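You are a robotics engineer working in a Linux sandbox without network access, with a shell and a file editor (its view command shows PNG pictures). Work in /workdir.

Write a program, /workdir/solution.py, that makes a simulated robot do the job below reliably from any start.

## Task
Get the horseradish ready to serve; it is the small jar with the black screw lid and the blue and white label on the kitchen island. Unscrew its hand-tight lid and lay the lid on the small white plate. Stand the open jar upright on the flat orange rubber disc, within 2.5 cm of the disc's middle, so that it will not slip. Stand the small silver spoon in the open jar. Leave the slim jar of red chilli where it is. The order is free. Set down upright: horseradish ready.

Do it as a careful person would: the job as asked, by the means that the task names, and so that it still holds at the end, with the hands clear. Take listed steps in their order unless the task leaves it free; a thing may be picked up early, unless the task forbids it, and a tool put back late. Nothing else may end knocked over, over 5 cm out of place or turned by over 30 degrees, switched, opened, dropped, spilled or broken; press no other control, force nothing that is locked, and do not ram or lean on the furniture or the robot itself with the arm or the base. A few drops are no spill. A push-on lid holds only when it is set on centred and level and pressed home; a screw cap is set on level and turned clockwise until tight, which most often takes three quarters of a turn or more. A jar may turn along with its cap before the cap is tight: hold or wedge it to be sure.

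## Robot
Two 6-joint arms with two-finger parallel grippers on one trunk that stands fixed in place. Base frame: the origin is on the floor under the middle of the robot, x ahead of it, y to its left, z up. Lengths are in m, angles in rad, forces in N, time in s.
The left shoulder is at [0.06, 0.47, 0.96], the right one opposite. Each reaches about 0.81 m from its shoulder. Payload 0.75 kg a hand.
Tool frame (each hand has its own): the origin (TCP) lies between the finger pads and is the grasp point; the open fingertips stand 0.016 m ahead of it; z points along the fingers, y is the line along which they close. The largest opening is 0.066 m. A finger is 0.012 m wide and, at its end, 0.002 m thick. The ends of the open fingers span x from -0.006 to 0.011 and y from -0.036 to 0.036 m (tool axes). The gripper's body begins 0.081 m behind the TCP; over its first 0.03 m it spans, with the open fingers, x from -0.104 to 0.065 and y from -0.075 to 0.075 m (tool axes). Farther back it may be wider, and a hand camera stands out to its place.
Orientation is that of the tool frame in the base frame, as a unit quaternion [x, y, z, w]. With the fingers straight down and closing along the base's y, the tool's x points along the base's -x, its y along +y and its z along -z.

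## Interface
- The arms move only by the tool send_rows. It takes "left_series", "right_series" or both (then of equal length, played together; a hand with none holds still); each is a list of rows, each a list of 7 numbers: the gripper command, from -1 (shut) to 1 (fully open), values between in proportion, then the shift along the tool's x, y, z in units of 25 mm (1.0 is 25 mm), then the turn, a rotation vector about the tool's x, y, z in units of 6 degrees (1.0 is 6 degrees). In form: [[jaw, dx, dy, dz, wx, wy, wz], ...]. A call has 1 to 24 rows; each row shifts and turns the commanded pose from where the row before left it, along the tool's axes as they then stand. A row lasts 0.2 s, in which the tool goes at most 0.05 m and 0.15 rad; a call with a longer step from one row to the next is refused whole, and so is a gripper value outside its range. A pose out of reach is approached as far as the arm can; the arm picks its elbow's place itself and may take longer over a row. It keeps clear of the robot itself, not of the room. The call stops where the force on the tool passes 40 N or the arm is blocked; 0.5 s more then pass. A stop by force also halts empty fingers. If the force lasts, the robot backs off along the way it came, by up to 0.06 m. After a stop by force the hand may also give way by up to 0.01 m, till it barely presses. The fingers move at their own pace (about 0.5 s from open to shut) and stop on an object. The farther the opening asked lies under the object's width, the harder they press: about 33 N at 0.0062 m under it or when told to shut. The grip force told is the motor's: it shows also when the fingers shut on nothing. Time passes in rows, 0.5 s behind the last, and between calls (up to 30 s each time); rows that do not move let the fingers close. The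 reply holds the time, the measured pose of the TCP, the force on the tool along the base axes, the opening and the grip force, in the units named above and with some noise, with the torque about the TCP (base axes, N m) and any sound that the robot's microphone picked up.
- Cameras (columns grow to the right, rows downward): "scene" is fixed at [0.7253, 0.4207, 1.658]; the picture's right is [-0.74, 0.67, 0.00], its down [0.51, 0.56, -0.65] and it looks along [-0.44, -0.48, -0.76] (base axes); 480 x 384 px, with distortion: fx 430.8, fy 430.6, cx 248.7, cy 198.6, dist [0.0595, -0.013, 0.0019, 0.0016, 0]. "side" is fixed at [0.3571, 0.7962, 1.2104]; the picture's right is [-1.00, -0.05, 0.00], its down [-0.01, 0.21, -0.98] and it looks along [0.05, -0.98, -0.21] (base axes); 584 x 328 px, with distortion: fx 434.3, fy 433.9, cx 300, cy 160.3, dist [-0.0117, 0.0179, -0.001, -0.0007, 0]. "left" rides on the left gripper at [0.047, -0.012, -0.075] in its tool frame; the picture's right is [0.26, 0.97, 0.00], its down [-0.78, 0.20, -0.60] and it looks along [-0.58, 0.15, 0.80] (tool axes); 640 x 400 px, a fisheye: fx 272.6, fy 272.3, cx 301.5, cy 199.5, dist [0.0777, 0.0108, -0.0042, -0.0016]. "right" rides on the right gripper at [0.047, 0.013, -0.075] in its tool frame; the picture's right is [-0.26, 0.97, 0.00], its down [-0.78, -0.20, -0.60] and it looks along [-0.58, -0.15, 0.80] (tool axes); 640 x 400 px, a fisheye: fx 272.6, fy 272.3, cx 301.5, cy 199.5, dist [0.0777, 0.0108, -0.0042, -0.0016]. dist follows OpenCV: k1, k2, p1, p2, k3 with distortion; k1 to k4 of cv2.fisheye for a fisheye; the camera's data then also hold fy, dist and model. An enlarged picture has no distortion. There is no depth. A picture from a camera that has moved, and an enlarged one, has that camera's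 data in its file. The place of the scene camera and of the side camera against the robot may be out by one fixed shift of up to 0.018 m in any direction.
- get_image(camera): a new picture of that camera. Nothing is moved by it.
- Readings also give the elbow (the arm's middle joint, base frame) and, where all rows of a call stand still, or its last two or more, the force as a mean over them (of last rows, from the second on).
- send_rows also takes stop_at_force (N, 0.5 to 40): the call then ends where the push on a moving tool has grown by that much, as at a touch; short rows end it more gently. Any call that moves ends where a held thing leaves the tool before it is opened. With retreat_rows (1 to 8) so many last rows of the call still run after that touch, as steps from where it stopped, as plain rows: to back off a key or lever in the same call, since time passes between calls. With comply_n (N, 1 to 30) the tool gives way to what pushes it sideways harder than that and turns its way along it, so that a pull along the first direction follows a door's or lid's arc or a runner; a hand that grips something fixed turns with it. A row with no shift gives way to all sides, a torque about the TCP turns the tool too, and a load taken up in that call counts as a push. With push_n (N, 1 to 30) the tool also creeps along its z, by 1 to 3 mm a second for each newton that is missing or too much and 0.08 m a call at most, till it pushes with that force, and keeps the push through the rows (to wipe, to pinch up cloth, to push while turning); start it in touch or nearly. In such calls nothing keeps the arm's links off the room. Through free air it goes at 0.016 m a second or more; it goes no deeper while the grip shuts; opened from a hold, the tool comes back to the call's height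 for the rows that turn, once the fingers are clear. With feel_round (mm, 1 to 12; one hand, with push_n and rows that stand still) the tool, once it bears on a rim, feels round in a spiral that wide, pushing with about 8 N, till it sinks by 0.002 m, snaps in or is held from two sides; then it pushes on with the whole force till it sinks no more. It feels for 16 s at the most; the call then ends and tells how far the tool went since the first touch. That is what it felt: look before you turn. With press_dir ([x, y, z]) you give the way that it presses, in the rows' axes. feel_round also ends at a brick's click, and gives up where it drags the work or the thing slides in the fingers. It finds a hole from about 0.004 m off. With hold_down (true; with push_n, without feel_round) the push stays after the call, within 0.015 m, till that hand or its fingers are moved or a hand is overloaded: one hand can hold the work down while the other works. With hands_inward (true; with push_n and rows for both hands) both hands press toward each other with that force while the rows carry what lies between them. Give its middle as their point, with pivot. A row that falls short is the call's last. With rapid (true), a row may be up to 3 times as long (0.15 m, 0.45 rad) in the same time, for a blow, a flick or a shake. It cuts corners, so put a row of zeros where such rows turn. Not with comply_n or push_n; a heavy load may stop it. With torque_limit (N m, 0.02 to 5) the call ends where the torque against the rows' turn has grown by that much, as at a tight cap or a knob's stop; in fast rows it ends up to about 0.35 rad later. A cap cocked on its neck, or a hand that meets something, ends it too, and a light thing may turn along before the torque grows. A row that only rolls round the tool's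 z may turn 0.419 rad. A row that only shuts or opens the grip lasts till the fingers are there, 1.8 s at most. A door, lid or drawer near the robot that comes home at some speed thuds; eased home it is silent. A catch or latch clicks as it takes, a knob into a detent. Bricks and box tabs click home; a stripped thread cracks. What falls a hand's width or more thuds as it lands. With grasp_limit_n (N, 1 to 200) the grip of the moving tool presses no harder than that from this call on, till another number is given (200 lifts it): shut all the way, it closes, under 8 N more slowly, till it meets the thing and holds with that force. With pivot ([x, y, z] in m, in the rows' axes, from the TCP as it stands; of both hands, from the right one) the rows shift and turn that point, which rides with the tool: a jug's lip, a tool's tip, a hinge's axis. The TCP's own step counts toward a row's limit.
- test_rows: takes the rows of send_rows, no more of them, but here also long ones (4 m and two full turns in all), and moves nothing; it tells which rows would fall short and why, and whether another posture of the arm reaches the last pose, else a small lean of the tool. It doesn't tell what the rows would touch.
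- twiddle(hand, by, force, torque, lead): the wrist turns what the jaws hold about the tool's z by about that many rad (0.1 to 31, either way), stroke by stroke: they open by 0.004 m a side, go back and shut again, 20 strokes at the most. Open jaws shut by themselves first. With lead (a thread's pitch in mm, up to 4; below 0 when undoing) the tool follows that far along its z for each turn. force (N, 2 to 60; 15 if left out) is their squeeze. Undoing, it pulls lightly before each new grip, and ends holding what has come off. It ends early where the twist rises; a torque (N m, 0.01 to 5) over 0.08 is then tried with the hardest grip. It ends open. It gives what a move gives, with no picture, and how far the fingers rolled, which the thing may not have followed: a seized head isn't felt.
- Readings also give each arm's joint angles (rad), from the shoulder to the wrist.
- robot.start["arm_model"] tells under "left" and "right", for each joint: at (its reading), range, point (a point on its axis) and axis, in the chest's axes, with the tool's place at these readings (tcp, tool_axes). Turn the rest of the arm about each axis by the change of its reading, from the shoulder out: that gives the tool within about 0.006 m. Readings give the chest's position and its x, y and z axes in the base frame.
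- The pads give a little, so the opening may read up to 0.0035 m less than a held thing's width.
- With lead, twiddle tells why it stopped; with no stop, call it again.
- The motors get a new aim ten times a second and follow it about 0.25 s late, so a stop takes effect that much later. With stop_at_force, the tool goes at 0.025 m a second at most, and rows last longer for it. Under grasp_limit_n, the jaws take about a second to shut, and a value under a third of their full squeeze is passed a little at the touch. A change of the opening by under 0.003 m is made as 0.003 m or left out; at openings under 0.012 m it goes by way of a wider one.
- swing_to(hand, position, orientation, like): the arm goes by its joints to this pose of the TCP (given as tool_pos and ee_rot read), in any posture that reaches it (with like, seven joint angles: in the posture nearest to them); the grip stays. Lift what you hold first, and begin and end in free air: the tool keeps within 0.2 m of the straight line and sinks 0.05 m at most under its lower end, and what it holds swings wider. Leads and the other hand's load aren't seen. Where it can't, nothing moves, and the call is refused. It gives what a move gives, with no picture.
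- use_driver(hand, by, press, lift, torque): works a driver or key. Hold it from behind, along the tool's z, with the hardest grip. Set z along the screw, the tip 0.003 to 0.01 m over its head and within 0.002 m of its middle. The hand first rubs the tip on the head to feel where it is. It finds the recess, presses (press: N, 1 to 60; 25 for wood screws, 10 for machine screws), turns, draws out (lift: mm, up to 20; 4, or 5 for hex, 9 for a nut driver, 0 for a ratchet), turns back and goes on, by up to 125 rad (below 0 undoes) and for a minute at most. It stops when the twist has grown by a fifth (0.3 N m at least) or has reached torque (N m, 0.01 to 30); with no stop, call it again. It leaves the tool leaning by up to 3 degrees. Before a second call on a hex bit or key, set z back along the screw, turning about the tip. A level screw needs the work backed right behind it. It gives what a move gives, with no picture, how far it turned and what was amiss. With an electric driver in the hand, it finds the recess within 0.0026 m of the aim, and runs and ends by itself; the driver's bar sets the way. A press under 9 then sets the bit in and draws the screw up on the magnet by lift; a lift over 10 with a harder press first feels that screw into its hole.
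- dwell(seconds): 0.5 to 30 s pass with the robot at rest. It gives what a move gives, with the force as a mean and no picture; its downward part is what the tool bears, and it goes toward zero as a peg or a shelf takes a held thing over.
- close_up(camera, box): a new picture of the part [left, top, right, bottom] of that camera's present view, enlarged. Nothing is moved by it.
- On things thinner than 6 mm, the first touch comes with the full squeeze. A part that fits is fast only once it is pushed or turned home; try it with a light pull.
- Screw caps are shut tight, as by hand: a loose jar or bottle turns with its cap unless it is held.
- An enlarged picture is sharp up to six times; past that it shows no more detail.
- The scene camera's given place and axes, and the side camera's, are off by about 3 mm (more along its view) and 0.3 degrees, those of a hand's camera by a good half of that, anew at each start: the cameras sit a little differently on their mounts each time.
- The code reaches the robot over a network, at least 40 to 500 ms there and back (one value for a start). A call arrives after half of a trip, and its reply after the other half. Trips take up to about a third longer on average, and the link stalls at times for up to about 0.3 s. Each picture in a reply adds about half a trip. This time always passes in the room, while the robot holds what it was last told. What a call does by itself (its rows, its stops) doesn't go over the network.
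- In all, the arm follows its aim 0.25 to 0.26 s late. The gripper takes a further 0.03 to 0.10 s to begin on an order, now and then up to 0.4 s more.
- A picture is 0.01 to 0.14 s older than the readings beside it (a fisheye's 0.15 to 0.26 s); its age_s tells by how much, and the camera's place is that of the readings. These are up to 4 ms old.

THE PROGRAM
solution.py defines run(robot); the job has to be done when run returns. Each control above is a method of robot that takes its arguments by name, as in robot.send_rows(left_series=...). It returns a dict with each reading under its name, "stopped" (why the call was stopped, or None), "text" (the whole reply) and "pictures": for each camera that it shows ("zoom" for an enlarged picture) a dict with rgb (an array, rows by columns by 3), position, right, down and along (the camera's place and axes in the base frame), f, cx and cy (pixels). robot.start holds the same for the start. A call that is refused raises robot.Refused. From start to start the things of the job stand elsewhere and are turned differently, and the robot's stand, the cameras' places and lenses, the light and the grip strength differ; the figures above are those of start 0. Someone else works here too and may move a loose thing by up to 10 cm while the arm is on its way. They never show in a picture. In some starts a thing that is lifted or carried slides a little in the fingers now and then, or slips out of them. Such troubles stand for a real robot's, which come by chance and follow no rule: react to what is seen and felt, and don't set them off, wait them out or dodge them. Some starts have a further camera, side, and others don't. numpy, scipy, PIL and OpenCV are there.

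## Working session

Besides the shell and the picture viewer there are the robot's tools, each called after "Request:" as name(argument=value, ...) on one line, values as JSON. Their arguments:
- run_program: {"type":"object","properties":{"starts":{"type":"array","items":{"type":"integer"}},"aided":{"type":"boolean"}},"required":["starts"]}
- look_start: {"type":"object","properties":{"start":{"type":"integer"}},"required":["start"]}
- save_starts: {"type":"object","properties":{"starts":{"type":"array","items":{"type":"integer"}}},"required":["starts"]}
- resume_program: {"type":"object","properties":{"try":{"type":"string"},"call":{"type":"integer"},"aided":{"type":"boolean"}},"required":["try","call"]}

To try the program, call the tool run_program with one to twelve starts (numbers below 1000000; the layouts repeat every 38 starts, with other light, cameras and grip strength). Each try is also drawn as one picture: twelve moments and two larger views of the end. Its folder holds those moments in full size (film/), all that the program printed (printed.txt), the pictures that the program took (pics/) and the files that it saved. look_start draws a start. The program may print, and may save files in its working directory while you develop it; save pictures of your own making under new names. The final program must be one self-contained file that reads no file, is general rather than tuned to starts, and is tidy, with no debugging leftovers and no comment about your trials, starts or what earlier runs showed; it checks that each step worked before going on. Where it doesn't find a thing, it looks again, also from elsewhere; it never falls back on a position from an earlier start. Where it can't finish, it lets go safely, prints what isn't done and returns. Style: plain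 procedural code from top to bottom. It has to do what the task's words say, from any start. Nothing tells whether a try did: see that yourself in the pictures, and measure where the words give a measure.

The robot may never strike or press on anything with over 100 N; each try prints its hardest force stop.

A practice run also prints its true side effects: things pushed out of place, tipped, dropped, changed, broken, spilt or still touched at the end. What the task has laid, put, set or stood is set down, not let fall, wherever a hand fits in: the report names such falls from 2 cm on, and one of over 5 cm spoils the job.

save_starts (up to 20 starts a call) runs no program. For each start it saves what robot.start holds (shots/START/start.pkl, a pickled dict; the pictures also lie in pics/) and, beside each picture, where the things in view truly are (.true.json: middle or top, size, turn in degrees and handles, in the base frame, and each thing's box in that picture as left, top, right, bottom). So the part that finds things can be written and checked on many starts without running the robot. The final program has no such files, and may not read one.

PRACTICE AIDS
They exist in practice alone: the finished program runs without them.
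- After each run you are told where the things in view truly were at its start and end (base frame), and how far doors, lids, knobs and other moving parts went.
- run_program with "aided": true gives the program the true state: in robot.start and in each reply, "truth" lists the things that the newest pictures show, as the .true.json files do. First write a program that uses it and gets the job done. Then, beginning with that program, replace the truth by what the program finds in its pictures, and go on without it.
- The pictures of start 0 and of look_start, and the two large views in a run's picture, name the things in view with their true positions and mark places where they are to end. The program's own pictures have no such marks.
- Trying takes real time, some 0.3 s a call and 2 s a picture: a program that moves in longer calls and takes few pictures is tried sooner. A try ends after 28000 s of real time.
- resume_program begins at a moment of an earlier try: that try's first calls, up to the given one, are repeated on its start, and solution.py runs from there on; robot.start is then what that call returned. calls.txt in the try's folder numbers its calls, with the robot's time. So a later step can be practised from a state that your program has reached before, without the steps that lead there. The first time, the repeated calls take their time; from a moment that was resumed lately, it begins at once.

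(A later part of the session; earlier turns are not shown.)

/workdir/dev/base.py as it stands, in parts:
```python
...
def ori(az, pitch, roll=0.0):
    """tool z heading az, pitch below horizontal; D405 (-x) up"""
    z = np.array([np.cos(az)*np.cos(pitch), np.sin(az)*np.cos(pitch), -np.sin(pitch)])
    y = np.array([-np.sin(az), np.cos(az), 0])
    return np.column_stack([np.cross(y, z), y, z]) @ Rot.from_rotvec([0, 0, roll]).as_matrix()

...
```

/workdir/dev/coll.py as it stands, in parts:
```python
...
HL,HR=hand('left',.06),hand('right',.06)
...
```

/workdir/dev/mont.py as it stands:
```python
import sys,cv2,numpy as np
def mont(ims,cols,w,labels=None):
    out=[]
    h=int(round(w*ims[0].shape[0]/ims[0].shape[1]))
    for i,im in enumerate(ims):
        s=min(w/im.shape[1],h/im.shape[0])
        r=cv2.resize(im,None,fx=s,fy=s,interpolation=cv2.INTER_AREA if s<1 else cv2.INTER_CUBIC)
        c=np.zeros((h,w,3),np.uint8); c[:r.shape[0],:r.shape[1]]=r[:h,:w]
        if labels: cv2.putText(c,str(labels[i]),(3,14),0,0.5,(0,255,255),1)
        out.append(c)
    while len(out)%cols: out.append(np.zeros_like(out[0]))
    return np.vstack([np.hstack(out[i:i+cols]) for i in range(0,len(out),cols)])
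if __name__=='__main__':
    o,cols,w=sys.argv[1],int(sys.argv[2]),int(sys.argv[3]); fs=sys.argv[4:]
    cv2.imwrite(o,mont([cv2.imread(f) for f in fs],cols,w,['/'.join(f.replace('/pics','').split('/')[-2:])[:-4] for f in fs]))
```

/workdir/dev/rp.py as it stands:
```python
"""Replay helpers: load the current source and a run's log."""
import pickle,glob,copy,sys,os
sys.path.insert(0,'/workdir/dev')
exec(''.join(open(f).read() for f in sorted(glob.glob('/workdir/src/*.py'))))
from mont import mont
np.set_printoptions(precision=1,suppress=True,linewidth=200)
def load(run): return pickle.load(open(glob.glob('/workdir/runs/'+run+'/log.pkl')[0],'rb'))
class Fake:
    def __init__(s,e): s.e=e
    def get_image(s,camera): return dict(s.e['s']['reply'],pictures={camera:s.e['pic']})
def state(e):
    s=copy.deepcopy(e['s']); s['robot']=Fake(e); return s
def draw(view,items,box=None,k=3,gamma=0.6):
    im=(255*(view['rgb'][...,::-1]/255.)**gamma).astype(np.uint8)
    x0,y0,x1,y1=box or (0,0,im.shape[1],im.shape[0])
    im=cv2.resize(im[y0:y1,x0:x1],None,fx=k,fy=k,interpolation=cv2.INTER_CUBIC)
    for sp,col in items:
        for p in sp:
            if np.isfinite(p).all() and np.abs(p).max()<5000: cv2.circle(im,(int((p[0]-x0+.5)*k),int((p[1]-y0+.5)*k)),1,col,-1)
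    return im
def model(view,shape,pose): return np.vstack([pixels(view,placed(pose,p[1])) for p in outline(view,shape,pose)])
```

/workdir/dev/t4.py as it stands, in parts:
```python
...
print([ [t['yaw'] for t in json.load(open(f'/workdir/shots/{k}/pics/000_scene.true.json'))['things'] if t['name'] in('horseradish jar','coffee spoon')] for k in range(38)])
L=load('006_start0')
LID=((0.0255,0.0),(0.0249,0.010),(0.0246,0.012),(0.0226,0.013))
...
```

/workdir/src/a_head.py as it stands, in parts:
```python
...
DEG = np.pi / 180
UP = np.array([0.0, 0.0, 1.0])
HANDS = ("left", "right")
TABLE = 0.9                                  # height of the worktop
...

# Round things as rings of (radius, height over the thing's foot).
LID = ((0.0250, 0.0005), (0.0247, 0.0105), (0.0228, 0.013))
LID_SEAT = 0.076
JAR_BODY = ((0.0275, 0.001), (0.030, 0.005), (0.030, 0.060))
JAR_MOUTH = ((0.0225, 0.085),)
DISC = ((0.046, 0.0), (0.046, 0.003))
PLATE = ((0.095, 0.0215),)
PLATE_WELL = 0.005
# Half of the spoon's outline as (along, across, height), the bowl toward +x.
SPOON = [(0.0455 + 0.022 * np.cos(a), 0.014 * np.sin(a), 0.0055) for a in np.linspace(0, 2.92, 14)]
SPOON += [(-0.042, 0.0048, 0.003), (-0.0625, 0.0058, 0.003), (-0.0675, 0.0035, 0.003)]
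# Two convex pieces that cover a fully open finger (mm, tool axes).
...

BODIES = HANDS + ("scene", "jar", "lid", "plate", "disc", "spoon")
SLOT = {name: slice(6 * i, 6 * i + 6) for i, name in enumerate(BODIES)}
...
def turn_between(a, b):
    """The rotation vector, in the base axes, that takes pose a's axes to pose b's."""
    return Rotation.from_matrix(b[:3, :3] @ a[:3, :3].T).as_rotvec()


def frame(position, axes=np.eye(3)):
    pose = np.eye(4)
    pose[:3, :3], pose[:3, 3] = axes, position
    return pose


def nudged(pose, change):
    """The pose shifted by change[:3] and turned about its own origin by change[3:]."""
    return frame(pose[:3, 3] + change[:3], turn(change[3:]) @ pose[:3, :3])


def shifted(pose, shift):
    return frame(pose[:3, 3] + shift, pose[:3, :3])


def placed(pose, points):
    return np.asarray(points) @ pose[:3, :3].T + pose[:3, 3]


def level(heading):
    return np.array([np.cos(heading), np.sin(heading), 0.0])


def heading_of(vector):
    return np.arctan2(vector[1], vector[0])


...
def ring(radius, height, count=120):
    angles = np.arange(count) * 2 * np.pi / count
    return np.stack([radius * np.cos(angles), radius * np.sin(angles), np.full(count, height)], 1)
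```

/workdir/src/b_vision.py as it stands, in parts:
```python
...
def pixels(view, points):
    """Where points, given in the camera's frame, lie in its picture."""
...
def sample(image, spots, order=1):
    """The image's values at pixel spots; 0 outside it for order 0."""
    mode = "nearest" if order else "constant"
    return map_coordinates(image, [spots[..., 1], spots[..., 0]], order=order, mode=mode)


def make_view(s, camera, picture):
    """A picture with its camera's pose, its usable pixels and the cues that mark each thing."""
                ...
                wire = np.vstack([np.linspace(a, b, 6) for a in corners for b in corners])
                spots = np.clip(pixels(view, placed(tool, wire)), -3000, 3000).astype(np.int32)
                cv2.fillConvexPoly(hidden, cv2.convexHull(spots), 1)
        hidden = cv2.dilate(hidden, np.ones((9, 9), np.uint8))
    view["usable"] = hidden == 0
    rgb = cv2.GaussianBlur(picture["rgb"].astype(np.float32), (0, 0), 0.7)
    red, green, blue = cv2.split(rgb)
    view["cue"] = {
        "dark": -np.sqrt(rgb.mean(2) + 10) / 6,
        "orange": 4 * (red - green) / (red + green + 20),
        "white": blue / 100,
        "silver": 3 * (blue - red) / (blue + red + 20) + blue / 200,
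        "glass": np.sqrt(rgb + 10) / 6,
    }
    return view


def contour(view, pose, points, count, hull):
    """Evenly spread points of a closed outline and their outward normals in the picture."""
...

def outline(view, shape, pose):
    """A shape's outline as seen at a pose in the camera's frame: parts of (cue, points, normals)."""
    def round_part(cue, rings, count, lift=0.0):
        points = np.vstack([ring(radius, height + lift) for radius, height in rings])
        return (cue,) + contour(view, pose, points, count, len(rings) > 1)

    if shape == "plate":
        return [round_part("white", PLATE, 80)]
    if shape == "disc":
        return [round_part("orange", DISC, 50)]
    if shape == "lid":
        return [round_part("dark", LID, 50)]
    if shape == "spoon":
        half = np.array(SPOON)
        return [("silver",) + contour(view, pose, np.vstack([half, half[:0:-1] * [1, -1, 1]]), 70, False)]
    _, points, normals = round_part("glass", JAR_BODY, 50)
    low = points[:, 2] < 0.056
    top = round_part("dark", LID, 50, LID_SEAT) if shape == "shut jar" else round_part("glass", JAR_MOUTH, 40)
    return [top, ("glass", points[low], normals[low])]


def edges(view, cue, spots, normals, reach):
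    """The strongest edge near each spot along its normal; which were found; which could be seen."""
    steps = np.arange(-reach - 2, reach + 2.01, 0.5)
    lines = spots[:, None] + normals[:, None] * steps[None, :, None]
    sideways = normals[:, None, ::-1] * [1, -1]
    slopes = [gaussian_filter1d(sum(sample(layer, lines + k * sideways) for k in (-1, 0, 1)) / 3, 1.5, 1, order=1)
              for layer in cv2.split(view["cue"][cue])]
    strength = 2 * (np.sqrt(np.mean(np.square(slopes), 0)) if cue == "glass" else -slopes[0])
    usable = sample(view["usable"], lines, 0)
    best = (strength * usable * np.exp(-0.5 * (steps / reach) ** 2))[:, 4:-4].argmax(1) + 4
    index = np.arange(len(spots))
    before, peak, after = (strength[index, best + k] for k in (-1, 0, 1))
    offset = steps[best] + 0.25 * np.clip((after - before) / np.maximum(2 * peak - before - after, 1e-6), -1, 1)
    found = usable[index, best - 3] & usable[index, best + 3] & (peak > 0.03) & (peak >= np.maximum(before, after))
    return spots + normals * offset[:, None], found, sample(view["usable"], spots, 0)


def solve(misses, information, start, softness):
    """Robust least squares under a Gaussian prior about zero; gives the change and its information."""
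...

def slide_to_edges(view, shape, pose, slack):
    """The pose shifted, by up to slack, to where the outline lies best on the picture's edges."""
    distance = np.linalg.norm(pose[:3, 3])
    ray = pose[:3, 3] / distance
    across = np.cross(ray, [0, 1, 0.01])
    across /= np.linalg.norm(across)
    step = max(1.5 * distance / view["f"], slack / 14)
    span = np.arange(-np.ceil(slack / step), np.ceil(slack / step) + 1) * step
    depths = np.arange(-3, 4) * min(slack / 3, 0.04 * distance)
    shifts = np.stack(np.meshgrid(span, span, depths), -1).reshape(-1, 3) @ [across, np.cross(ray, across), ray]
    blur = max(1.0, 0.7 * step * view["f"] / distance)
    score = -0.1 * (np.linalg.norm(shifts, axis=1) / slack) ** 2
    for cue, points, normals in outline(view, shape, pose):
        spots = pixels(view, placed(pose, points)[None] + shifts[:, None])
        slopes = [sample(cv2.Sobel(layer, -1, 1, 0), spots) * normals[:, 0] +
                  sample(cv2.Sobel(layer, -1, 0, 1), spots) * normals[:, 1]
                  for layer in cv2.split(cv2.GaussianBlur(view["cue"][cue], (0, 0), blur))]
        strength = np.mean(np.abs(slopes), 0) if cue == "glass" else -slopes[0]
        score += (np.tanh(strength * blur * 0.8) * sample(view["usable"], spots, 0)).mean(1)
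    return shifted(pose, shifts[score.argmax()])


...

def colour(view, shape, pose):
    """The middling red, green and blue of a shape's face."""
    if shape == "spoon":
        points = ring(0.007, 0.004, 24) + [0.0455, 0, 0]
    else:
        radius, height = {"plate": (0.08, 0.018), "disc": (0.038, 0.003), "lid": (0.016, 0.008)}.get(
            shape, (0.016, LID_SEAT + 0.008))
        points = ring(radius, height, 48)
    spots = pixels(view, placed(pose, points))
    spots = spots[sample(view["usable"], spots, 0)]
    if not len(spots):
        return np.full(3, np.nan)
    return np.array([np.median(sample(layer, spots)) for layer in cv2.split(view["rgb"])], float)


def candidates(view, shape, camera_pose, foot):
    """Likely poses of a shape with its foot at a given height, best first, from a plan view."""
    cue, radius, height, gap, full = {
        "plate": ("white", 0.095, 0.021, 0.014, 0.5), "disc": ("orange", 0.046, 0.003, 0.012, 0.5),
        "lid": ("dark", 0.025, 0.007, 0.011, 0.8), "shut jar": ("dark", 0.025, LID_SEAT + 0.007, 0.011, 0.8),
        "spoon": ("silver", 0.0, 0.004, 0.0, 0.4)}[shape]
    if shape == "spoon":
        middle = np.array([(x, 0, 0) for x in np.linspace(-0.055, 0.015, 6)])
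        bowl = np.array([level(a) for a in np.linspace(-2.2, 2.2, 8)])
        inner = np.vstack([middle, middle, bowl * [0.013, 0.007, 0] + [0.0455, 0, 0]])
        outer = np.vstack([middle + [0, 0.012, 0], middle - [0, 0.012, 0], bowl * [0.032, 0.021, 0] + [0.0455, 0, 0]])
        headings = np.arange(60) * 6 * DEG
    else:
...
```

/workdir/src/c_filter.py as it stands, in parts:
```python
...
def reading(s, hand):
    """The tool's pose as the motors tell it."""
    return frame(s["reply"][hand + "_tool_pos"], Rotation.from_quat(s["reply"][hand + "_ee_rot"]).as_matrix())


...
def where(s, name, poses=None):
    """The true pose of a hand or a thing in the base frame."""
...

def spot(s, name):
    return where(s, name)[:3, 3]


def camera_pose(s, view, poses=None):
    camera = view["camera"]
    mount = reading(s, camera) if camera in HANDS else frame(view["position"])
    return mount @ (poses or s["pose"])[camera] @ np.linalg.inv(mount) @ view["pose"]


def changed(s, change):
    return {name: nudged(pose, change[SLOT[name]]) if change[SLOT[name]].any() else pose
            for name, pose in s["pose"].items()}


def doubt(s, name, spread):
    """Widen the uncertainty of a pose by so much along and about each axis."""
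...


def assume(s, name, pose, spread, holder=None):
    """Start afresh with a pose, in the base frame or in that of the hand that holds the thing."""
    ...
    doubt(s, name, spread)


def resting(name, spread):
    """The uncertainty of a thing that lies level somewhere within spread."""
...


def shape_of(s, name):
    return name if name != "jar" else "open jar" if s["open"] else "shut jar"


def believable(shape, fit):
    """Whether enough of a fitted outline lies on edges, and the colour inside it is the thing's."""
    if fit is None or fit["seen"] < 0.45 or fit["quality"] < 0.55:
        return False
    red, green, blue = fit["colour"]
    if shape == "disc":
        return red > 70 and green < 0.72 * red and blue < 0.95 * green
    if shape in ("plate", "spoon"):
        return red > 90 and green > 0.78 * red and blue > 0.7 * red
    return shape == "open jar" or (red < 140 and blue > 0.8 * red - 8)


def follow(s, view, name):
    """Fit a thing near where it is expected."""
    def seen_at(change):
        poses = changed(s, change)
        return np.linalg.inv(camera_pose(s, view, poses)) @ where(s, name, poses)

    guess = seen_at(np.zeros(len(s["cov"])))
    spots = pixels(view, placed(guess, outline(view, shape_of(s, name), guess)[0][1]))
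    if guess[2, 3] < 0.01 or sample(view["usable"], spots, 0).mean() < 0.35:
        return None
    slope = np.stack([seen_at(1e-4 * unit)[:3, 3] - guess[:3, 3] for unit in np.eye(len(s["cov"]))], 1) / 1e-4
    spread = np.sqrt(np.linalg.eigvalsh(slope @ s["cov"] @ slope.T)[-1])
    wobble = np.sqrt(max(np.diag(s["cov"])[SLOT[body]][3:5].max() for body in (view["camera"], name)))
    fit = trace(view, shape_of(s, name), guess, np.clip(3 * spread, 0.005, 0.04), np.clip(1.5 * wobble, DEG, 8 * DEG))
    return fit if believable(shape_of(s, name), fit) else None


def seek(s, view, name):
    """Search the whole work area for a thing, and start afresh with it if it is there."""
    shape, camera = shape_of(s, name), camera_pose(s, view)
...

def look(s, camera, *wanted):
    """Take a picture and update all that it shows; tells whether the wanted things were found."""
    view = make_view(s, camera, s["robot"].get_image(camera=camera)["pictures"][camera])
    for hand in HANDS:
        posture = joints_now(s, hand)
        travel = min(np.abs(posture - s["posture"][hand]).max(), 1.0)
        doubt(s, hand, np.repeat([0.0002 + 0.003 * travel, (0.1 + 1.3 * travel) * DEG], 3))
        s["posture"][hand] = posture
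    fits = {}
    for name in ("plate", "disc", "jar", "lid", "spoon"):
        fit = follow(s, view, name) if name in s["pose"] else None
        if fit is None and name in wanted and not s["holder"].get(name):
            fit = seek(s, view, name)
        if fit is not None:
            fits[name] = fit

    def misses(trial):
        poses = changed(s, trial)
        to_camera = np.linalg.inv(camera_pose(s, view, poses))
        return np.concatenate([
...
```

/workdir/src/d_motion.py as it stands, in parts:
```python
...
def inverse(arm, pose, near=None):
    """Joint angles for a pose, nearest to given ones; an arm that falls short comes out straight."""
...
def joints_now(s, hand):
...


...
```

View /workdir/dev/m1.png

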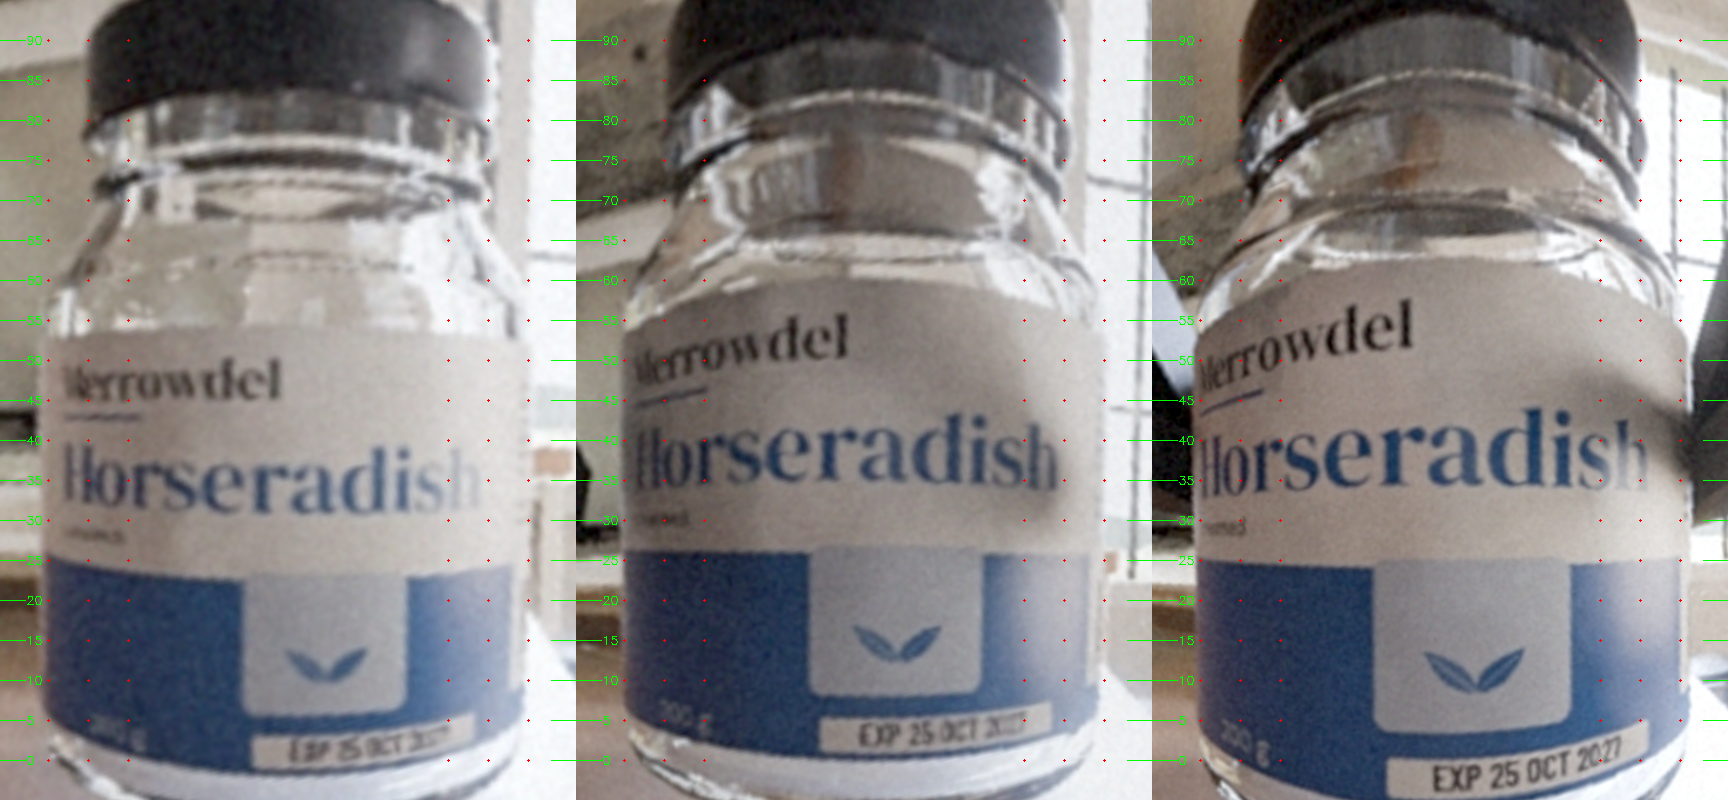

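```bash
cd /workdir && cp -r src dev/src_v1 && python3 - <<'E'
import re
p='src/a_head.py'; t=open(p).read()
a=t.index('# Round things as rings'); b=t.index('# Half of the spoon')
t=t[:a]+'''# Round things as rings of (radius, height over the thing's foot).
LID = ((0.0255, 0.0), (0.0249, 0.010), (0.0246, 0.012), (0.0226, 0.013))
LID_SEAT = 0.076
JAR_BODY = ((0.0270, 0.0005), (0.0295, 0.003), (0.030, 0.006), (0.030, 0.057))
JAR_MOUTH = ((0.0225, 0.085),)
BLUE_BAND = (0.008, 0.0245)
DISC = ((0.046, 0.0), (0.046, 0.003))
PLATE = ((0.095, 0.0215),)
PLATE_WELL = 0.005
CHILLI = ((0.022, 0.002), (0.024, 0.006), (0.024, 0.055))
'''+t[b:]
t=t.replace('''BODIES = HANDS + ("scene", "jar", "lid", "plate", "disc", "spoon")''','''# Radius and height of the space that each thing takes up.
BULK = {"plate": (0.095, 0.022), "disc": (0.046, 0.003), "jar": (0.030, 0.089), "lid": (0.026, 0.013),
        "spoon": (0.068, 0.006), "chilli": (0.024, 0.085)}
BODIES = HANDS + ("scene",) + tuple(BULK)''')
open(p,'w').write(t)

p='src/b_vision.py'; t=open(p).read()
t=t.replace('''        "dark": -np.sqrt(rgb.mean(2) + 10) / 6,
''','''        "dark": 80 / (rgb.mean(2) + 40),
        "blue": 2 * np.maximum(blue - red, 0) / (blue + red + 20),
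''')
a=t.index('def outline('); b=t.index('def edges(')
t=t[:a]+'''def outline(view, shape, pose):
    """A shape's outline as seen at a pose in the camera's frame: parts of (cue, points, normals)."""
    eye = np.linalg.inv(pose)[:3, 3]

    def part(cue, points, count, hull=False, keep=lambda height: height < 1):
        points, normals = contour(view, pose, points, count, hull)
        return cue, points[keep(points[:, 2])], normals[keep(points[:, 2])]

    def round_part(cue, rings, count, **options):
        return part(cue, np.vstack([ring(*size) for size in rings]), count, len(rings) > 1, **options)

    if shape == "plate":
        return [round_part("white", PLATE, 80)]
    if shape == "disc":
        return [round_part("orange", DISC, 50)]
    if shape == "chilli":
        return [round_part("orange", CHILLI, 40, keep=lambda height: height < 0.052)]
    if shape == "lid":
        return [round_part("dark", LID, 60, keep=lambda height: (height > 0.002) | (eye[2] > 0.004))]
    if shape == "spoon":
        half = np.array(SPOON)
        return [part("silver", np.vstack([half, half[:0:-1] * [1, -1, 1]]), 70)]
    near_side = 0.03 * np.array([level(heading_of(eye) + angle) for angle in np.linspace(-1, 1, 30)])
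    band = np.vstack([near_side + UP * BLUE_BAND[0], near_side[::-1] + UP * BLUE_BAND[1]])
    parts = [round_part("glass", JAR_BODY, 70, keep=lambda height: height < 0.055),
             part("blue", band, 50, keep=lambda height: np.abs(height - np.mean(BLUE_BAND)) > 0.008)]
    return parts + [round_part("glass", JAR_MOUTH, 40)] if shape == "open jar" else parts


'''+t[b:]
a=t.index('def slide_to_edges('); b=t.index('def colour(')
t=t[:a]+'''def rough_poses(view, shape, guess, cov):
    """The few poses, within the guess's uncertainty, at which the outline lies best on edges."""
    parts = outline(view, shape, guess)
    points = np.vstack([part[1] for part in parts])

    def middle(change):
        return pixels(view, placed(nudged(guess, change), points)).mean(0)

    centre = middle(np.zeros(6))
    slope = np.stack([middle(1e-4 * unit) - centre for unit in np.eye(6)], 1) / 1e-4
    slack = np.clip(3 * np.sqrt(np.diag(slope @ cov @ slope.T)), 4, 70)
    step = int(np.ceil(slack.max() / 16))
    offsets = np.stack(np.meshgrid(*(np.arange(-n, n + 1) * step for n in slack.astype(int) // step)), -1).reshape(-1, 2)
    blur = max(1.0, 0.8 * step)
    gradients = [[(cv2.Sobel(layer, -1, 1, 0) * view["usable"], cv2.Sobel(layer, -1, 0, 1) * view["usable"])
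                  for layer in cv2.split(cv2.GaussianBlur(view["cue"][cue], (0, 0), blur))] for cue, _, _ in parts]
    draws = np.random.default_rng(0).standard_normal((60, 6)) * np.linspace(0, 1.6, 60)[:, None]
    ranked = []
    for draw in draws:
        change = np.linalg.cholesky(cov) @ draw
        for _ in range(2):
            change[:3] -= np.linalg.pinv(slope[:, :3]) @ (middle(change) - centre)
        score = -0.1 * ((offsets / slack) ** 2).sum(1) - 0.002 * draw @ draw
        for (cue, own, normals), layers in zip(parts, gradients):
            spots = np.round(pixels(view, placed(nudged(guess, change), own))).astype(int) + offsets[:, None]
            columns, rows = np.moveaxis(np.clip(spots, 0, np.array(view["usable"].shape[::-1]) - 1), -1, 0)
            slopes = [across[rows, columns] * normals[:, 0] + down[rows, columns] * normals[:, 1] for across, down in layers]
            strength = np.mean(np.abs(slopes), 0) if cue == "glass" else -slopes[0]
            score += np.tanh(1.2 * blur * strength).sum(1) / len(points)
        change[:3] += np.linalg.pinv(slope[:, :3]) @ offsets[score.argmax()]
        ranked.append((score.max(), change))
    return [nudged(guess, change) for _, change in sorted(ranked, key=lambda item: -item[0])[:3]], 3 + step


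def refine(view, shape, guess, information, widest):
    """Draw an outline onto the nearest edges; the quality of each part is its share that lies on them."""
    change = np.zeros(6)
    for reach in (widest, 4, 3, 2, 2):
        pose = nudged(guess, change)
        parts = []
        for index, (cue, points, normals) in enumerate(outline(view, shape, pose)):
            spots, found, seen = edges(view, cue, pixels(view, placed(pose, points)), normals, reach)
            parts.append((points[found], spots[found], normals[found], np.full(found.sum(), index), seen))
        points, spots, normals, owner, seen = (np.concatenate(column) for column in zip(*parts))
        if len(points) < 12:
            return None

        def misses(trial):
            return np.sum((pixels(view, placed(nudged(guess, trial), points)) - spots) * normals, 1)

        change, _ = solve(misses, information, change, reach / 3)
    pose = nudged(guess, change)
    close = np.abs(misses(change)) < 1.0
    quality = np.bincount(owner[close], minlength=len(parts)) / [max(part[4].sum(), 10) for part in parts]
    good = quality[owner] > 0.3
    return {"pose": pose, "points": points[good], "spots": spots[good], "normals": normals[good],
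            "quality": quality, "count": close.sum(), "seen": seen.mean(), "colour": colour(view, shape, pose)}


def trace(view, shape, guess, cov):
    """Fit a shape to the picture near a guessed pose in the camera's frame; None if it is not there."""
    poses, widest = rough_poses(view, shape, guess, cov)
    fits = [refine(view, shape, pose, np.linalg.inv(cov), widest) for pose in poses]
    fit = max(fits, key=lambda fit: fit["count"] if fit else 0)
    return fit if believable(shape, fit) else None


def believable(shape, fit):
    """Whether enough of a fitted outline lies on edges, and the colour inside it is the thing's."""
    if fit is None or fit["seen"] < 0.45:
        return False
    if shape in ("jar", "open jar"):
        return fit["quality"][0] > 0.35 and fit["quality"][1:].max() > 0.5
    red, green, blue = fit["colour"]
    if shape in ("disc", "chilli"):
        coloured = red > 40 and green < 0.72 * red and blue < 0.72 * red
    elif shape in ("plate", "spoon"):
        coloured = red > 90 and green > 0.78 * red and blue > 0.7 * red
    else:
        coloured = red < 140 and blue > 0.8 * red - 8
    return coloured and fit["quality"][0] > 0.55


'''+t[b:]
t=t.replace('''        radius, height = {"plate": (0.08, 0.018), "disc": (0.038, 0.003), "lid": (0.016, 0.008)}.get(
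            shape, (0.016, LID_SEAT + 0.008))
        points = ring(radius, height, 48)''','''        points = ring(*{"plate": (0.08, 0.018), "disc": (0.038, 0.003), "lid": (0.016, 0.008)}.get(shape, (0.012, 0.02)))''')
t=t.replace('''"lid": ("dark", 0.025, 0.007, 0.011, 0.8), "shut jar": ("dark", 0.025, LID_SEAT + 0.007, 0.011, 0.8),''','''"lid": ("dark", 0.025, 0.007, 0.011, 0.8), "chilli": ("orange", 0.028, 0.025, 0.018, 0.6),''')
open(p,'w').write(t)

p='src/c_filter.py'; t=open(p).read()
a=t.index('def shape_of('); b=t.index('def look(')
t=t[:a]+'''def shape_of(s, name):
    return "open jar" if name == "jar" and s["holder"].get("lid") != "jar" else name


def follow(s, view, name):
    """Fit a thing near where it is expected."""
    def seen_at(change):
        poses = changed(s, change)
        return np.linalg.inv(camera_pose(s, view, poses)) @ where(s, name, poses)

    shape, guess = shape_of(s, name), seen_at(np.zeros(len(s["cov"])))
    if guess[2, 3] < 0.01:
        return None
    points = np.vstack([part[1] for part in outline(view, shape, guess)])
    if sample(view["usable"], pixels(view, placed(guess, points)), 0).mean() < 0.35:
        return None
    slope = np.stack([difference(guess, seen_at(1e-4 * unit)) for unit in np.eye(len(s["cov"]))], 1) / 1e-4
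    return trace(view, shape, guess, slope @ s["cov"] @ slope.T + np.diag(np.repeat([0.001, 0.5 * DEG], 3) ** 2))


def seek(s, view, name):
    """Search the whole work area for a thing, and start afresh with it if it is there."""
    camera, capped = camera_pose(s, view), name == "lid" and s["holder"].get("lid") == "jar"
    wobble = np.sqrt(np.diag(s["cov"])[SLOT[view["camera"]]][3:].max())
    spread = np.repeat([0.012 if name == "chilli" else 0.005, wobble + DEG], 3)
    for pose in candidates(view, shape_of(s, name), camera, TABLE + LID_SEAT * capped):
        fit = trace(view, shape_of(s, name), np.linalg.inv(camera) @ pose, np.diag(spread ** 2))
        if fit is not None:
            name = "jar" if capped else name
            assume(s, name, shifted(pose, -UP * LID_SEAT * capped), resting(name, 0.05))
            return fit
    return None


'''+t[b:]
t=t.replace('''    for name in ("plate", "disc", "jar", "lid", "spoon"):
        fit = follow(s, view, name) if name in s["pose"] else None
        if fit is None and name in wanted and not s["holder"].get(name):''','''    for name in BULK:
        fit = follow(s, view, name) if known(s, name) else None
        if fit is None and name in wanted and not carried(s, name):''')
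t=t.replace('''def spot(s, name):''','''def known(s, name):
    return name in s["pose"] and (not s["holder"][name] or known(s, s["holder"][name]))


def carried(s, name):
    holder = s["holder"].get(name)
    return holder in HANDS or (holder is not None and carried(s, holder))


def spot(s, name):''')
open(p,'w').write(t)
p='src/a_head.py'; t=open(p).read()
t=t.replace('''def frame(position''','''def difference(a, b):
    """The shift and the turn that take pose a to pose b."""
    return np.r_[b[:3, 3] - a[:3, 3], turn_between(a, b)]


def frame(position''')
open(p,'w').write(t)
E
cd dev && cat > t5.py <<'E'
from rp import *
import time
L=load('006_start0'); ims=[]
bel=believable
def believable(shape,fit):
    ok=bel(shape,fit); out.append((shape,ok,fit)); return ok
s={'pose':{},'holder':{},'cov':np.eye(6*len(BODIES))*1e-6,'arm':L[0]['s']['arm'],'posture':L[0]['s']['posture']}
for hand in HANDS: assume(s, hand, np.eye(4), np.repeat([0.004, 2.5 * DEG], 3))
assume(s, "scene", np.eye(4), np.repeat([0.008, 0.3 * DEG], 3))
assume(s,'lid',frame([0,0,LID_SEAT]),np.repeat([0.0003,0.003],3),'jar')
for i,e in enumerate(L[:24]):
    s['reply']=e['s']['reply']; s['robot']=Fake(e); out=[]; t=time.time()
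    want={0:('plate','disc','spoon','chilli'),1:('lid','chilli')}.get(i,())
    if i==8: assume(s,'jar',np.linalg.inv(where(s,'left'))@where(s,'jar'),np.repeat([.002,1.5*DEG],3),'left')
    if i>11 and i%2==0:
        doubt(s,'jar',[.002,.001,.004,1*DEG,3*DEG,1*DEG]); doubt(s,'lid',[.0002,.0002,.0007,.003,.003,0])
        for h in HANDS: doubt(s,h,np.repeat([.0015,.7*DEG],3))
    look(s,e['camera'],*want)
    J=where(s,'jar') if 'jar' in s['pose'] else np.eye(4)
    print(i,e['camera'],'%.1fs'%(time.time()-t),' '.join('%s%s%s'%(n,'+-'[not ok],'/'.join('%.2f'%q for q in f['quality']) if f else '') for n,ok,f in out),'| jar',J[:3,3]*1000,J[:2,2]/DEG,'seat %.1f'%(s['pose']['lid'][2,3]*1000),difference(np.eye(4),s['pose'][e['camera']])*np.repeat([1000,1/DEG],3))
    if i in (4,6,8,10,12,13,16,17,20,21,22,23):
        v=make_view(s,e['camera'],e['pic'])
        ims.append(draw(v,[(model(v,n,np.linalg.inv(camera_pose(s,v))@where(s,n)),(0,255,0)) for n in ('jar','lid')],(160,0,470,380),1))
print(spot(s,'chilli') if 'chilli' in s['pose'] else None)
cv2.imwrite('m1.png',mont(ims,6,320))
E
python3 t5.py
```

```text
0 scene 2.4s  | jar [0. 0. 0.] [0. 0.] seat 76.0 [-0.3 -0.1 -0.4  0.  -0.1 -0. ]
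1 right 1.2s  | jar [ 422.2 -102.   899.9] [0. 0.] seat 75.9 [ 1.4 -1.3 -8.3 -1.1 -0.6  6. ]
2 left 1.5s  | jar [ 421.3 -101.   899.9] [0. 0.] seat 75.9 [-2.6  0.6 -1.7 -0.2 -1.6 -1.5]
3 right 1.2s  | jar [ 420.5 -100.7  899.8] [0. 0.] seat 75.9 [ 2.5  1.9 -7.5 -0.6 -0.9  6.1]
4 left 1.3s  | jar [420.  -99.7 899.9] [0. 0.] seat 75.9 [ 3.6  0.5  1.3 -1.3 -0.1 -1. ]
5 left 1.0s  | jar [419.9 -99.9 899.9] [0. 0.] seat 75.9 [ 4.3  1.8  1.1 -0.8 -0.2 -0.8]
6 left 0.8s  | jar [419.8 -99.9 899.9] [0. 0.] seat 76.0 [ 4.7  1.8  0.7 -0.7 -0.3 -0.7]
7 left 0.7s  | jar [ 419.8 -100.   900. ] [0. 0.] seat 76.0 [ 4.9  0.9  0.4 -1.  -0.3 -0.7]
8 left 1.0s  | jar [ 419.3 -100.1  900.6] [-0.5 -0.1] seat 76.0 [ 4.9  0.9  0.4 -1.  -0.3 -0.7]
9 right 1.1s  | jar [ 419.2 -101.2  903. ] [-0.5 -0.2] seat 76.0 [ 2.1  2.  -6.1 -0.6 -1.3  5.8]
10 right 0.9s  | jar [ 419.4 -102.6  906.3] [-0.3  0.4] seat 76.0 [ 2.1  1.3 -5.4 -0.7 -1.4  5.8]
11 scene 1.0s  | jar [ 419.2 -102.8  906.3] [-0.3  0.4] seat 76.0 [ 5.2 16.3  3.2  0.  -0.1  0.1]
12 left 1.0s  | jar [ 418.8 -101.3  915.5] [0.8 0. ] seat 76.2 [ 4.3  1.   0.8 -1.1 -0.4 -0.9]
13 right 1.4s  | jar [428.2 -93.1 913.6] [-0.8 -1.9] seat 76.1 [ 1.4  0.7 -6.6 -0.3  0.5  5.7]
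14 left 1.2s  | jar [419.9 -98.6 919.6] [ 1.  -0.9] seat 76.2 [ 4.4  0.9  0.9 -1.1 -0.1 -0.8]
15 right 1.2s  | jar [421.  -97.4 917.5] [-0.2 -1.1] seat 76.2 [ 1.7  0.2 -7.4 -0.9 -0.8  5. ]
16 left 0.8s  | jar [420.7 -98.3 920.1] [ 0.3 -0.1] seat 76.2 [ 4.7  0.3  1.  -1.  -0.2 -0.9]
17 right 0.9s  | jar [420.3 -98.1 919.4] [-0.1 -0.1] seat 76.2 [ 1.5  0.1 -5.8 -0.6 -1.3  4.8]
18 left 0.8s  | jar [420.9 -98.2 924.8] [ 0.  -0.8] seat 76.3 [ 4.6  0.2  1.1 -1.  -0.3 -1. ]
19 right 1.0s  | jar [420.8 -97.3 921.9] [-0.6 -1.2] seat 76.3 [ 1.9  0.7 -6.5 -1.  -1.6  5.1]
20 left 0.9s  | jar [420.9 -97.9 926.8] [-0.1 -0.5] seat 76.4 [ 4.6  0.3  1.1 -1.  -0.3 -1. ]
21 right 1.0s  | jar [420.8 -96.6 922.5] [-0.4 -1.2] seat 76.3 [ 1.9  0.4 -6.9 -0.9 -1.5  5.1]
22 left 0.8s  | jar [422.1 -91.9 926. ] [ 0.3 -2.8] seat 76.6 [ 4.7  0.3  1.1 -1.  -0.4 -1. ]
23 right 1.0s  | jar [420.7 -90.8 924.9] [-0.  -4.5] seat 76.6 [-0.3 -0.1 -9.1  0.4 -0.4  4.7]
None
```

```bash
cd /workdir/dev && cat > t6.py <<'E'
from rp import *
L=load('006_start0')
for i,e in enumerate(L[:20]):
    s=e['s']; o='%2d t%5.1f'%(i,s['reply']['time_s'])
    for h in HANDS:
        q=joints_now(s,h); a=inverse(s['arm'][h],s['aim'][h],q)
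        o+=' | %s %s aim-q %s'%(h[0],reading(s,h)[:3,3]*1000,np.round((a-q)*1000))
    print(o)
print(L[19]['s']['arm']['left']['lead']*1000,L[19]['s']['arm']['right']['lead']*1000)
E
python3 t6.py
```

```text
 0 t  0.0 | l [ 274.    96.7 1136.5] aim-q [0. 0. 0. 0. 0. 0.] | r [ 266.4 -115.1 1137.4] aim-q [ 0.  0.  0.  0.  0. -0.]
 1 t  3.5 | l [ 273.9   96.7 1136.5] aim-q [-0.  0. -0. -0.  0. -0.] | r [ 402.8 -216.7 1115.1] aim-q [ -3. -33.  -0.   1.  -7.  -4.]
 2 t  6.7 | l [ 423.   167.8 1082.9] aim-q [ -2. -38.   5.   4. -11.  -3.] | r [ 402.7 -217.4 1115.4] aim-q [ -3. -31.  -3.   4.  -5.  -6.]
 3 t  9.8 | l [ 422.7  168.  1082.7] aim-q [ -1. -36.   0.   2.  -7.  -4.] | r [ 403.5 -139.1 1042.8] aim-q [  0.  -6.  -7.   5. -11.  -9.]
 4 t 13.1 | l [418.    2.4 985.6] aim-q [  3.  -1. -19.  19.  10.  -9.] | r [ 404.1 -138.3 1043.1] aim-q [ 1. -5. -8.  3. -4. -6.]
 5 t 19.4 | l [418.7 -43.8 958.7] aim-q [ -0. -45. -16.  -4.  -1.   5.] | r [ 404.4 -137.8 1043. ] aim-q [ 0. -7. -6.  2. -4. -3.]
 6 t 25.5 | l [418.3 -73.4 944.1] aim-q [ -2. -47. -17.   4.   3.  -0.] | r [ 404.6 -137.5 1042.7] aim-q [ 1. -8. -6. -0. -3. -2.]
 7 t 31.6 | l [418.3 -99.2 944.2] aim-q [ -0. -46. -26.  -7.   7.  11.] | r [ 404.6 -137.5 1042.6] aim-q [  1. -10.  -4.  -0.  -6.  -2.]
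 8 t 34.4 | l [418.8 -99.3 946. ] aim-q [  1. -45. -22.  -3.   4.   8.] | r [ 404.6 -137.5 1042.4] aim-q [  1. -10.  -5.  -0.  -5.  -2.]
 9 t 38.2 | l [418.7 -99.6 947.9] aim-q [  0. -43. -19.   1.   3.   3.] | r [ 421.9 -102.5 1013.1] aim-q [  4.  -0. -21.  -2.  12.   1.]
10 t 46.2 | l [ 418.9 -100.4  950.9] aim-q [ -1. -40. -15.   4.   5.   1.] | r [ 419.8 -103.6  988.7] aim-q [  5.  -3. -15.  -1.   1.   2.]
11 t 46.2 | l [ 418.9 -100.4  950.9] aim-q [ -1. -40. -15.   4.   5.   1.] | r [ 419.8 -103.6  988.7] aim-q [  5.  -3. -15.  -1.   1.   2.]
12 t 54.2 | l [ 418.6 -101.5  957.6] aim-q [ -2. -32. -16.  -9.   7.  -9.] | r [ 420.2 -102.2  995.7] aim-q [ -1. -37. -16.   1.   3.   6.]
13 t 60.7 | l [426.8 -95.4 956. ] aim-q [ 12. -32. -15.   7.   7.   6.] | r [ 420.6 -104.7  990.1] aim-q [  8. -35.   2.   4. -15.  17.]
14 t 70.3 | l [ 419.5 -101.2  961.5] aim-q [ -1. -27. -14. -10.   6. -13.] | r [ 417.4  -93.4 1007.2] aim-q [ -4. -46. -16.  -1.  -0.  13.]
15 t 77.0 | l [ 420.4 -100.   959.7] aim-q [  2. -30.  -9.  10.   0.   3.] | r [ 425.   -96.3 1001.9] aim-q [  2. -41.   3.  -0. -10.   5.]
16 t 85.5 | l [ 420.7 -100.7  962. ] aim-q [  1. -29.  -9.  -2.   3.  -2.] | r [ 419.7  -95.6 1004. ] aim-q [ -0. -44. -17.   8.   2.   3.]
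17 t 92.0 | l [ 420.1 -100.2  961.1] aim-q [  1. -28. -11.   4.   2.   5.] | r [426.8 -97.1 999.6] aim-q [  3. -43.   3.  -2.  -8.   8.]
18 t 99.2 | l [ 420.9 -100.5  965.8] aim-q [  2. -22. -13. -10.   6.   6.] | r [ 419.5  -94.8 1006. ] aim-q [ -1. -46.  -9.   5.  -5.   5.]
19 t105.4 | l [420.3 -99.9 962.9] aim-q [  1. -22. -16.   0.   7.  12.] | r [ 427.1  -97.4 1000.6] aim-q [  4. -45.   6.  -5. -10.  11.]
[[ -1.5   1.7]
 [-46.   -6.7]
 [-25.2  -1.2]
 [  0.    0. ]
 [ -1.7   5.8]
 [  0.    0. ]] [[ -4.8   3.9]
 [-44.5  -4.1]
 [ -6.    5.4]
 [  0.    0. ]
 [ -9.7  -4.6]
 [  0.    0. ]]
```

```bash
cd /workdir/dev && cat > c3.py <<'E'
from coll import *
D=np.radians
for th,hh,ahead in [(24,.038,.006),(24,.040,-.002),(20,.045,-.002),(16,.05,-.002),(24,.040,-.010)]:
    RL=ori(D(-90),D(th)); pL=np.array([0,0,hh])-ahead*RL[:,2]
    PL=HL@RL.T+pL; T=cKDTree(PL)
    print('theta',th,hh,ahead,'lowest %.0f'%(1000*PL[:,2].min()))
    for pitch in [75,65,55]:
        o=''
        for az in range(30,151,15):
            RR=ori(D(az),D(pitch)); pR=np.array([0,0,.083])-0.009*RR[:,2]
            d,i=T.query(HR@RR.T+pR); k=d.argmin()
            o+='%3d:%2d '%(az,1000*d[k])
            if az==120: w=(np.round(HR[k]*1000),np.round(HL[i[k]]*1000))
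        print('  pitch',pitch,o,w)
E
python3 c3.py
```

```text
theta 24 0.038 0.006 lowest 16
  pitch 75  30: 5  45: 6  60: 8  75: 9  90:14 105: 9 120: 8 135: 6 150: 5  (array([  3., -32.,  16.]), array([-22.,  33., -26.]))
  pitch 65  30: 4  45: 6  60: 7  75: 9  90:14 105: 9 120: 7 135: 6 150: 4  (array([  6., -32.,  16.]), array([-21.,  33., -24.]))
  pitch 55  30: 2  45: 5  60: 7  75:10  90:15 105:10 120: 7 135: 5 150: 2  (array([  9., -32.,  16.]), array([-20.,  33., -21.]))
theta 24 0.04 -0.002 lowest 15
  pitch 75  30: 3  45: 3  60: 5  75: 6  90:10 105: 6 120: 5 135: 3 150: 3  (array([  6., -32.,  16.]), array([-23.,  34., -29.]))
  pitch 65  30: 2  45: 2  60: 4  75: 6  90:10 105: 6 120: 4 135: 2 150: 2  (array([  9., -32.,  16.]), array([-22.,  33., -26.]))
  pitch 55  30: 1  45: 1  60: 4  75: 6  90:10 105: 6 120: 4 135: 1 150: 1  (array([ 10., -33.,  13.]), array([-23.,  34., -29.]))
theta 20 0.045 -0.002 lowest 12
  pitch 75  30: 2  45: 3  60: 4  75: 5  90: 8 105: 5 120: 4 135: 3 150: 2  (array([  7., -32.,  16.]), array([-21.,  33., -24.]))
  pitch 65  30: 0  45: 2  60: 3  75: 5  90: 9 105: 5 120: 3 135: 2 150: 0  (array([  9., -32.,  16.]), array([-21.,  33., -24.]))
  pitch 55  30: 0  45: 1  60: 2  75: 5  90: 9 105: 5 120: 2 135: 1 150: 0  (array([ 10., -33.,  13.]), array([-21.,  33., -24.]))
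theta 16 0.05 -0.002 lowest 10
  pitch 75  30: 1  45: 1  60: 2  75: 3  90: 6 105: 3 120: 2 135: 1 150: 1  (array([  9., -32.,  16.]), array([-19.,  33., -18.]))
  pitch 65  30: 0  45: 0  60: 2  75: 3  90: 7 105: 3 120: 2 135: 0 150: 0  (array([ 10., -33.,  13.]), array([-19.,  33., -18.]))
  pitch 55  30: 0  45: 1  60: 1  75: 3  90: 7 105: 3 120: 1 135: 1 150: 0  (array([ 10., -33.,  13.]), array([-20.,  33., -21.]))
theta 24 0.04 -0.01 lowest 11
  pitch 75  30: 2  45: 1  60: 3  75: 4  90: 7 105: 4 120: 3 135: 1 150: 2  (array([  9., -32.,  16.]), array([-26.,  34., -34.]))
  pitch 65  30: 5  45: 1  60: 2  75: 4  90: 7 105: 4 120: 2 135: 1 150: 5  (array([ 10., -33.,  13.]), array([-26.,  34., -34.]))
  pitch 55  30: 3  45: 1  60: 2  75: 4  90: 7 105: 4 120: 2 135: 1 150: 3  (array([ 10., -33.,  13.]), array([-26.,  34., -34.]))
```

```bash
cd /workdir/dev && sed -i 's/^for th,hh,ahead in .*/for th,hh,ahead in [(26,.034,.000),(28,.030,.000),(28,.030,-.004),(32,.026,-.002),(35,.024,-.002)]:/; s/\[75,65,55\]/[70,62,55]/' c3.py && python3 c3.py
```

```text
theta 26 0.034 0.0 lowest 13
  pitch 70  30: 5  45: 5  60: 7  75: 9  90:14 105: 9 120: 7 135: 5 150: 5  (array([  6., -32.,  16.]), array([-24.,  34., -31.]))
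  pitch 62  30: 4  45: 5  60: 7  75: 9  90:14 105: 9 120: 7 135: 5 150: 4  (array([  9., -32.,  16.]), array([-23.,  34., -29.]))
  pitch 55  30: 2  45: 4  60: 6  75: 9  90:14 105: 9 120: 6 135: 4 150: 2  (array([  9., -32.,  16.]), array([-23.,  34., -29.]))
theta 28 0.03 0.0 lowest 13
  pitch 70  30: 7  45: 6  60: 8  75:10  90:15 105:10 120: 8 135: 6 150: 7  (array([  4., -32.,  16.]), array([-27.,  34., -37.]))
  pitch 62  30: 6  45: 6  60: 8  75:10  90:15 105:10 120: 8 135: 6 150: 6  (array([  7., -32.,  16.]), array([-26.,  34., -34.]))
  pitch 55  30: 5  45: 5  60: 7  75:10  90:15 105:10 120: 7 135: 5 150: 5  (array([  9., -32.,  16.]), array([-26.,  34., -34.]))
theta 28 0.03 -0.004 lowest 11
  pitch 70  30: 5  45: 5  60: 7  75: 9  90:13 105: 9 120: 7 135: 5 150: 5  (array([  7., -32.,  16.]), array([-27.,  34., -37.]))
  pitch 62  30: 8  45: 5  60: 7  75: 9  90:13 105: 9 120: 7 135: 5 150: 8  (array([  9., -32.,  16.]), array([-27.,  34., -37.]))
  pitch 55  30: 7  45: 4  60: 6  75: 9  90:13 105: 9 120: 6 135: 4 150: 7  (array([  9., -32.,  16.]), array([-27.,  34., -37.]))
theta 32 0.026 -0.002 lowest 9
  pitch 70  30: 1  45: 6  60: 8  75: 9  90:13 105: 9 120: 8 135: 6 150: 1  (array([  7., -32.,  16.]), array([-28.,  35., -39.]))
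  pitch 62  30: 7  45: 6  60: 7  75: 9  90:13 105: 9 120: 7 135: 6 150: 7  (array([  9., -32.,  16.]), array([-28.,  35., -39.]))
  pitch 55  30: 8  45: 5  60: 6  75: 9  90:13 105: 9 120: 6 135: 5 150: 8  (array([  9., -32.,  16.]), array([-28.,  35., -39.]))
theta 35 0.024 -0.002 lowest 6
  pitch 70  30: 0  45: 3  60: 7  75: 8  90:12 105: 8 120: 7 135: 3 150: 0  (array([  7., -32.,  16.]), array([-29.,  35., -42.]))
  pitch 62  30: 5  45: 6  60: 6  75: 9  90:12 105: 9 120: 6 135: 6 150: 5  (array([  9., -32.,  16.]), array([-29.,  35., -42.]))
  pitch 55  30: 7  45: 6  60: 6  75: 8  90:12 105: 8 120: 6 135: 6 150: 7  (array([ 10., -33.,  13.]), array([-29.,  35., -42.]))
```

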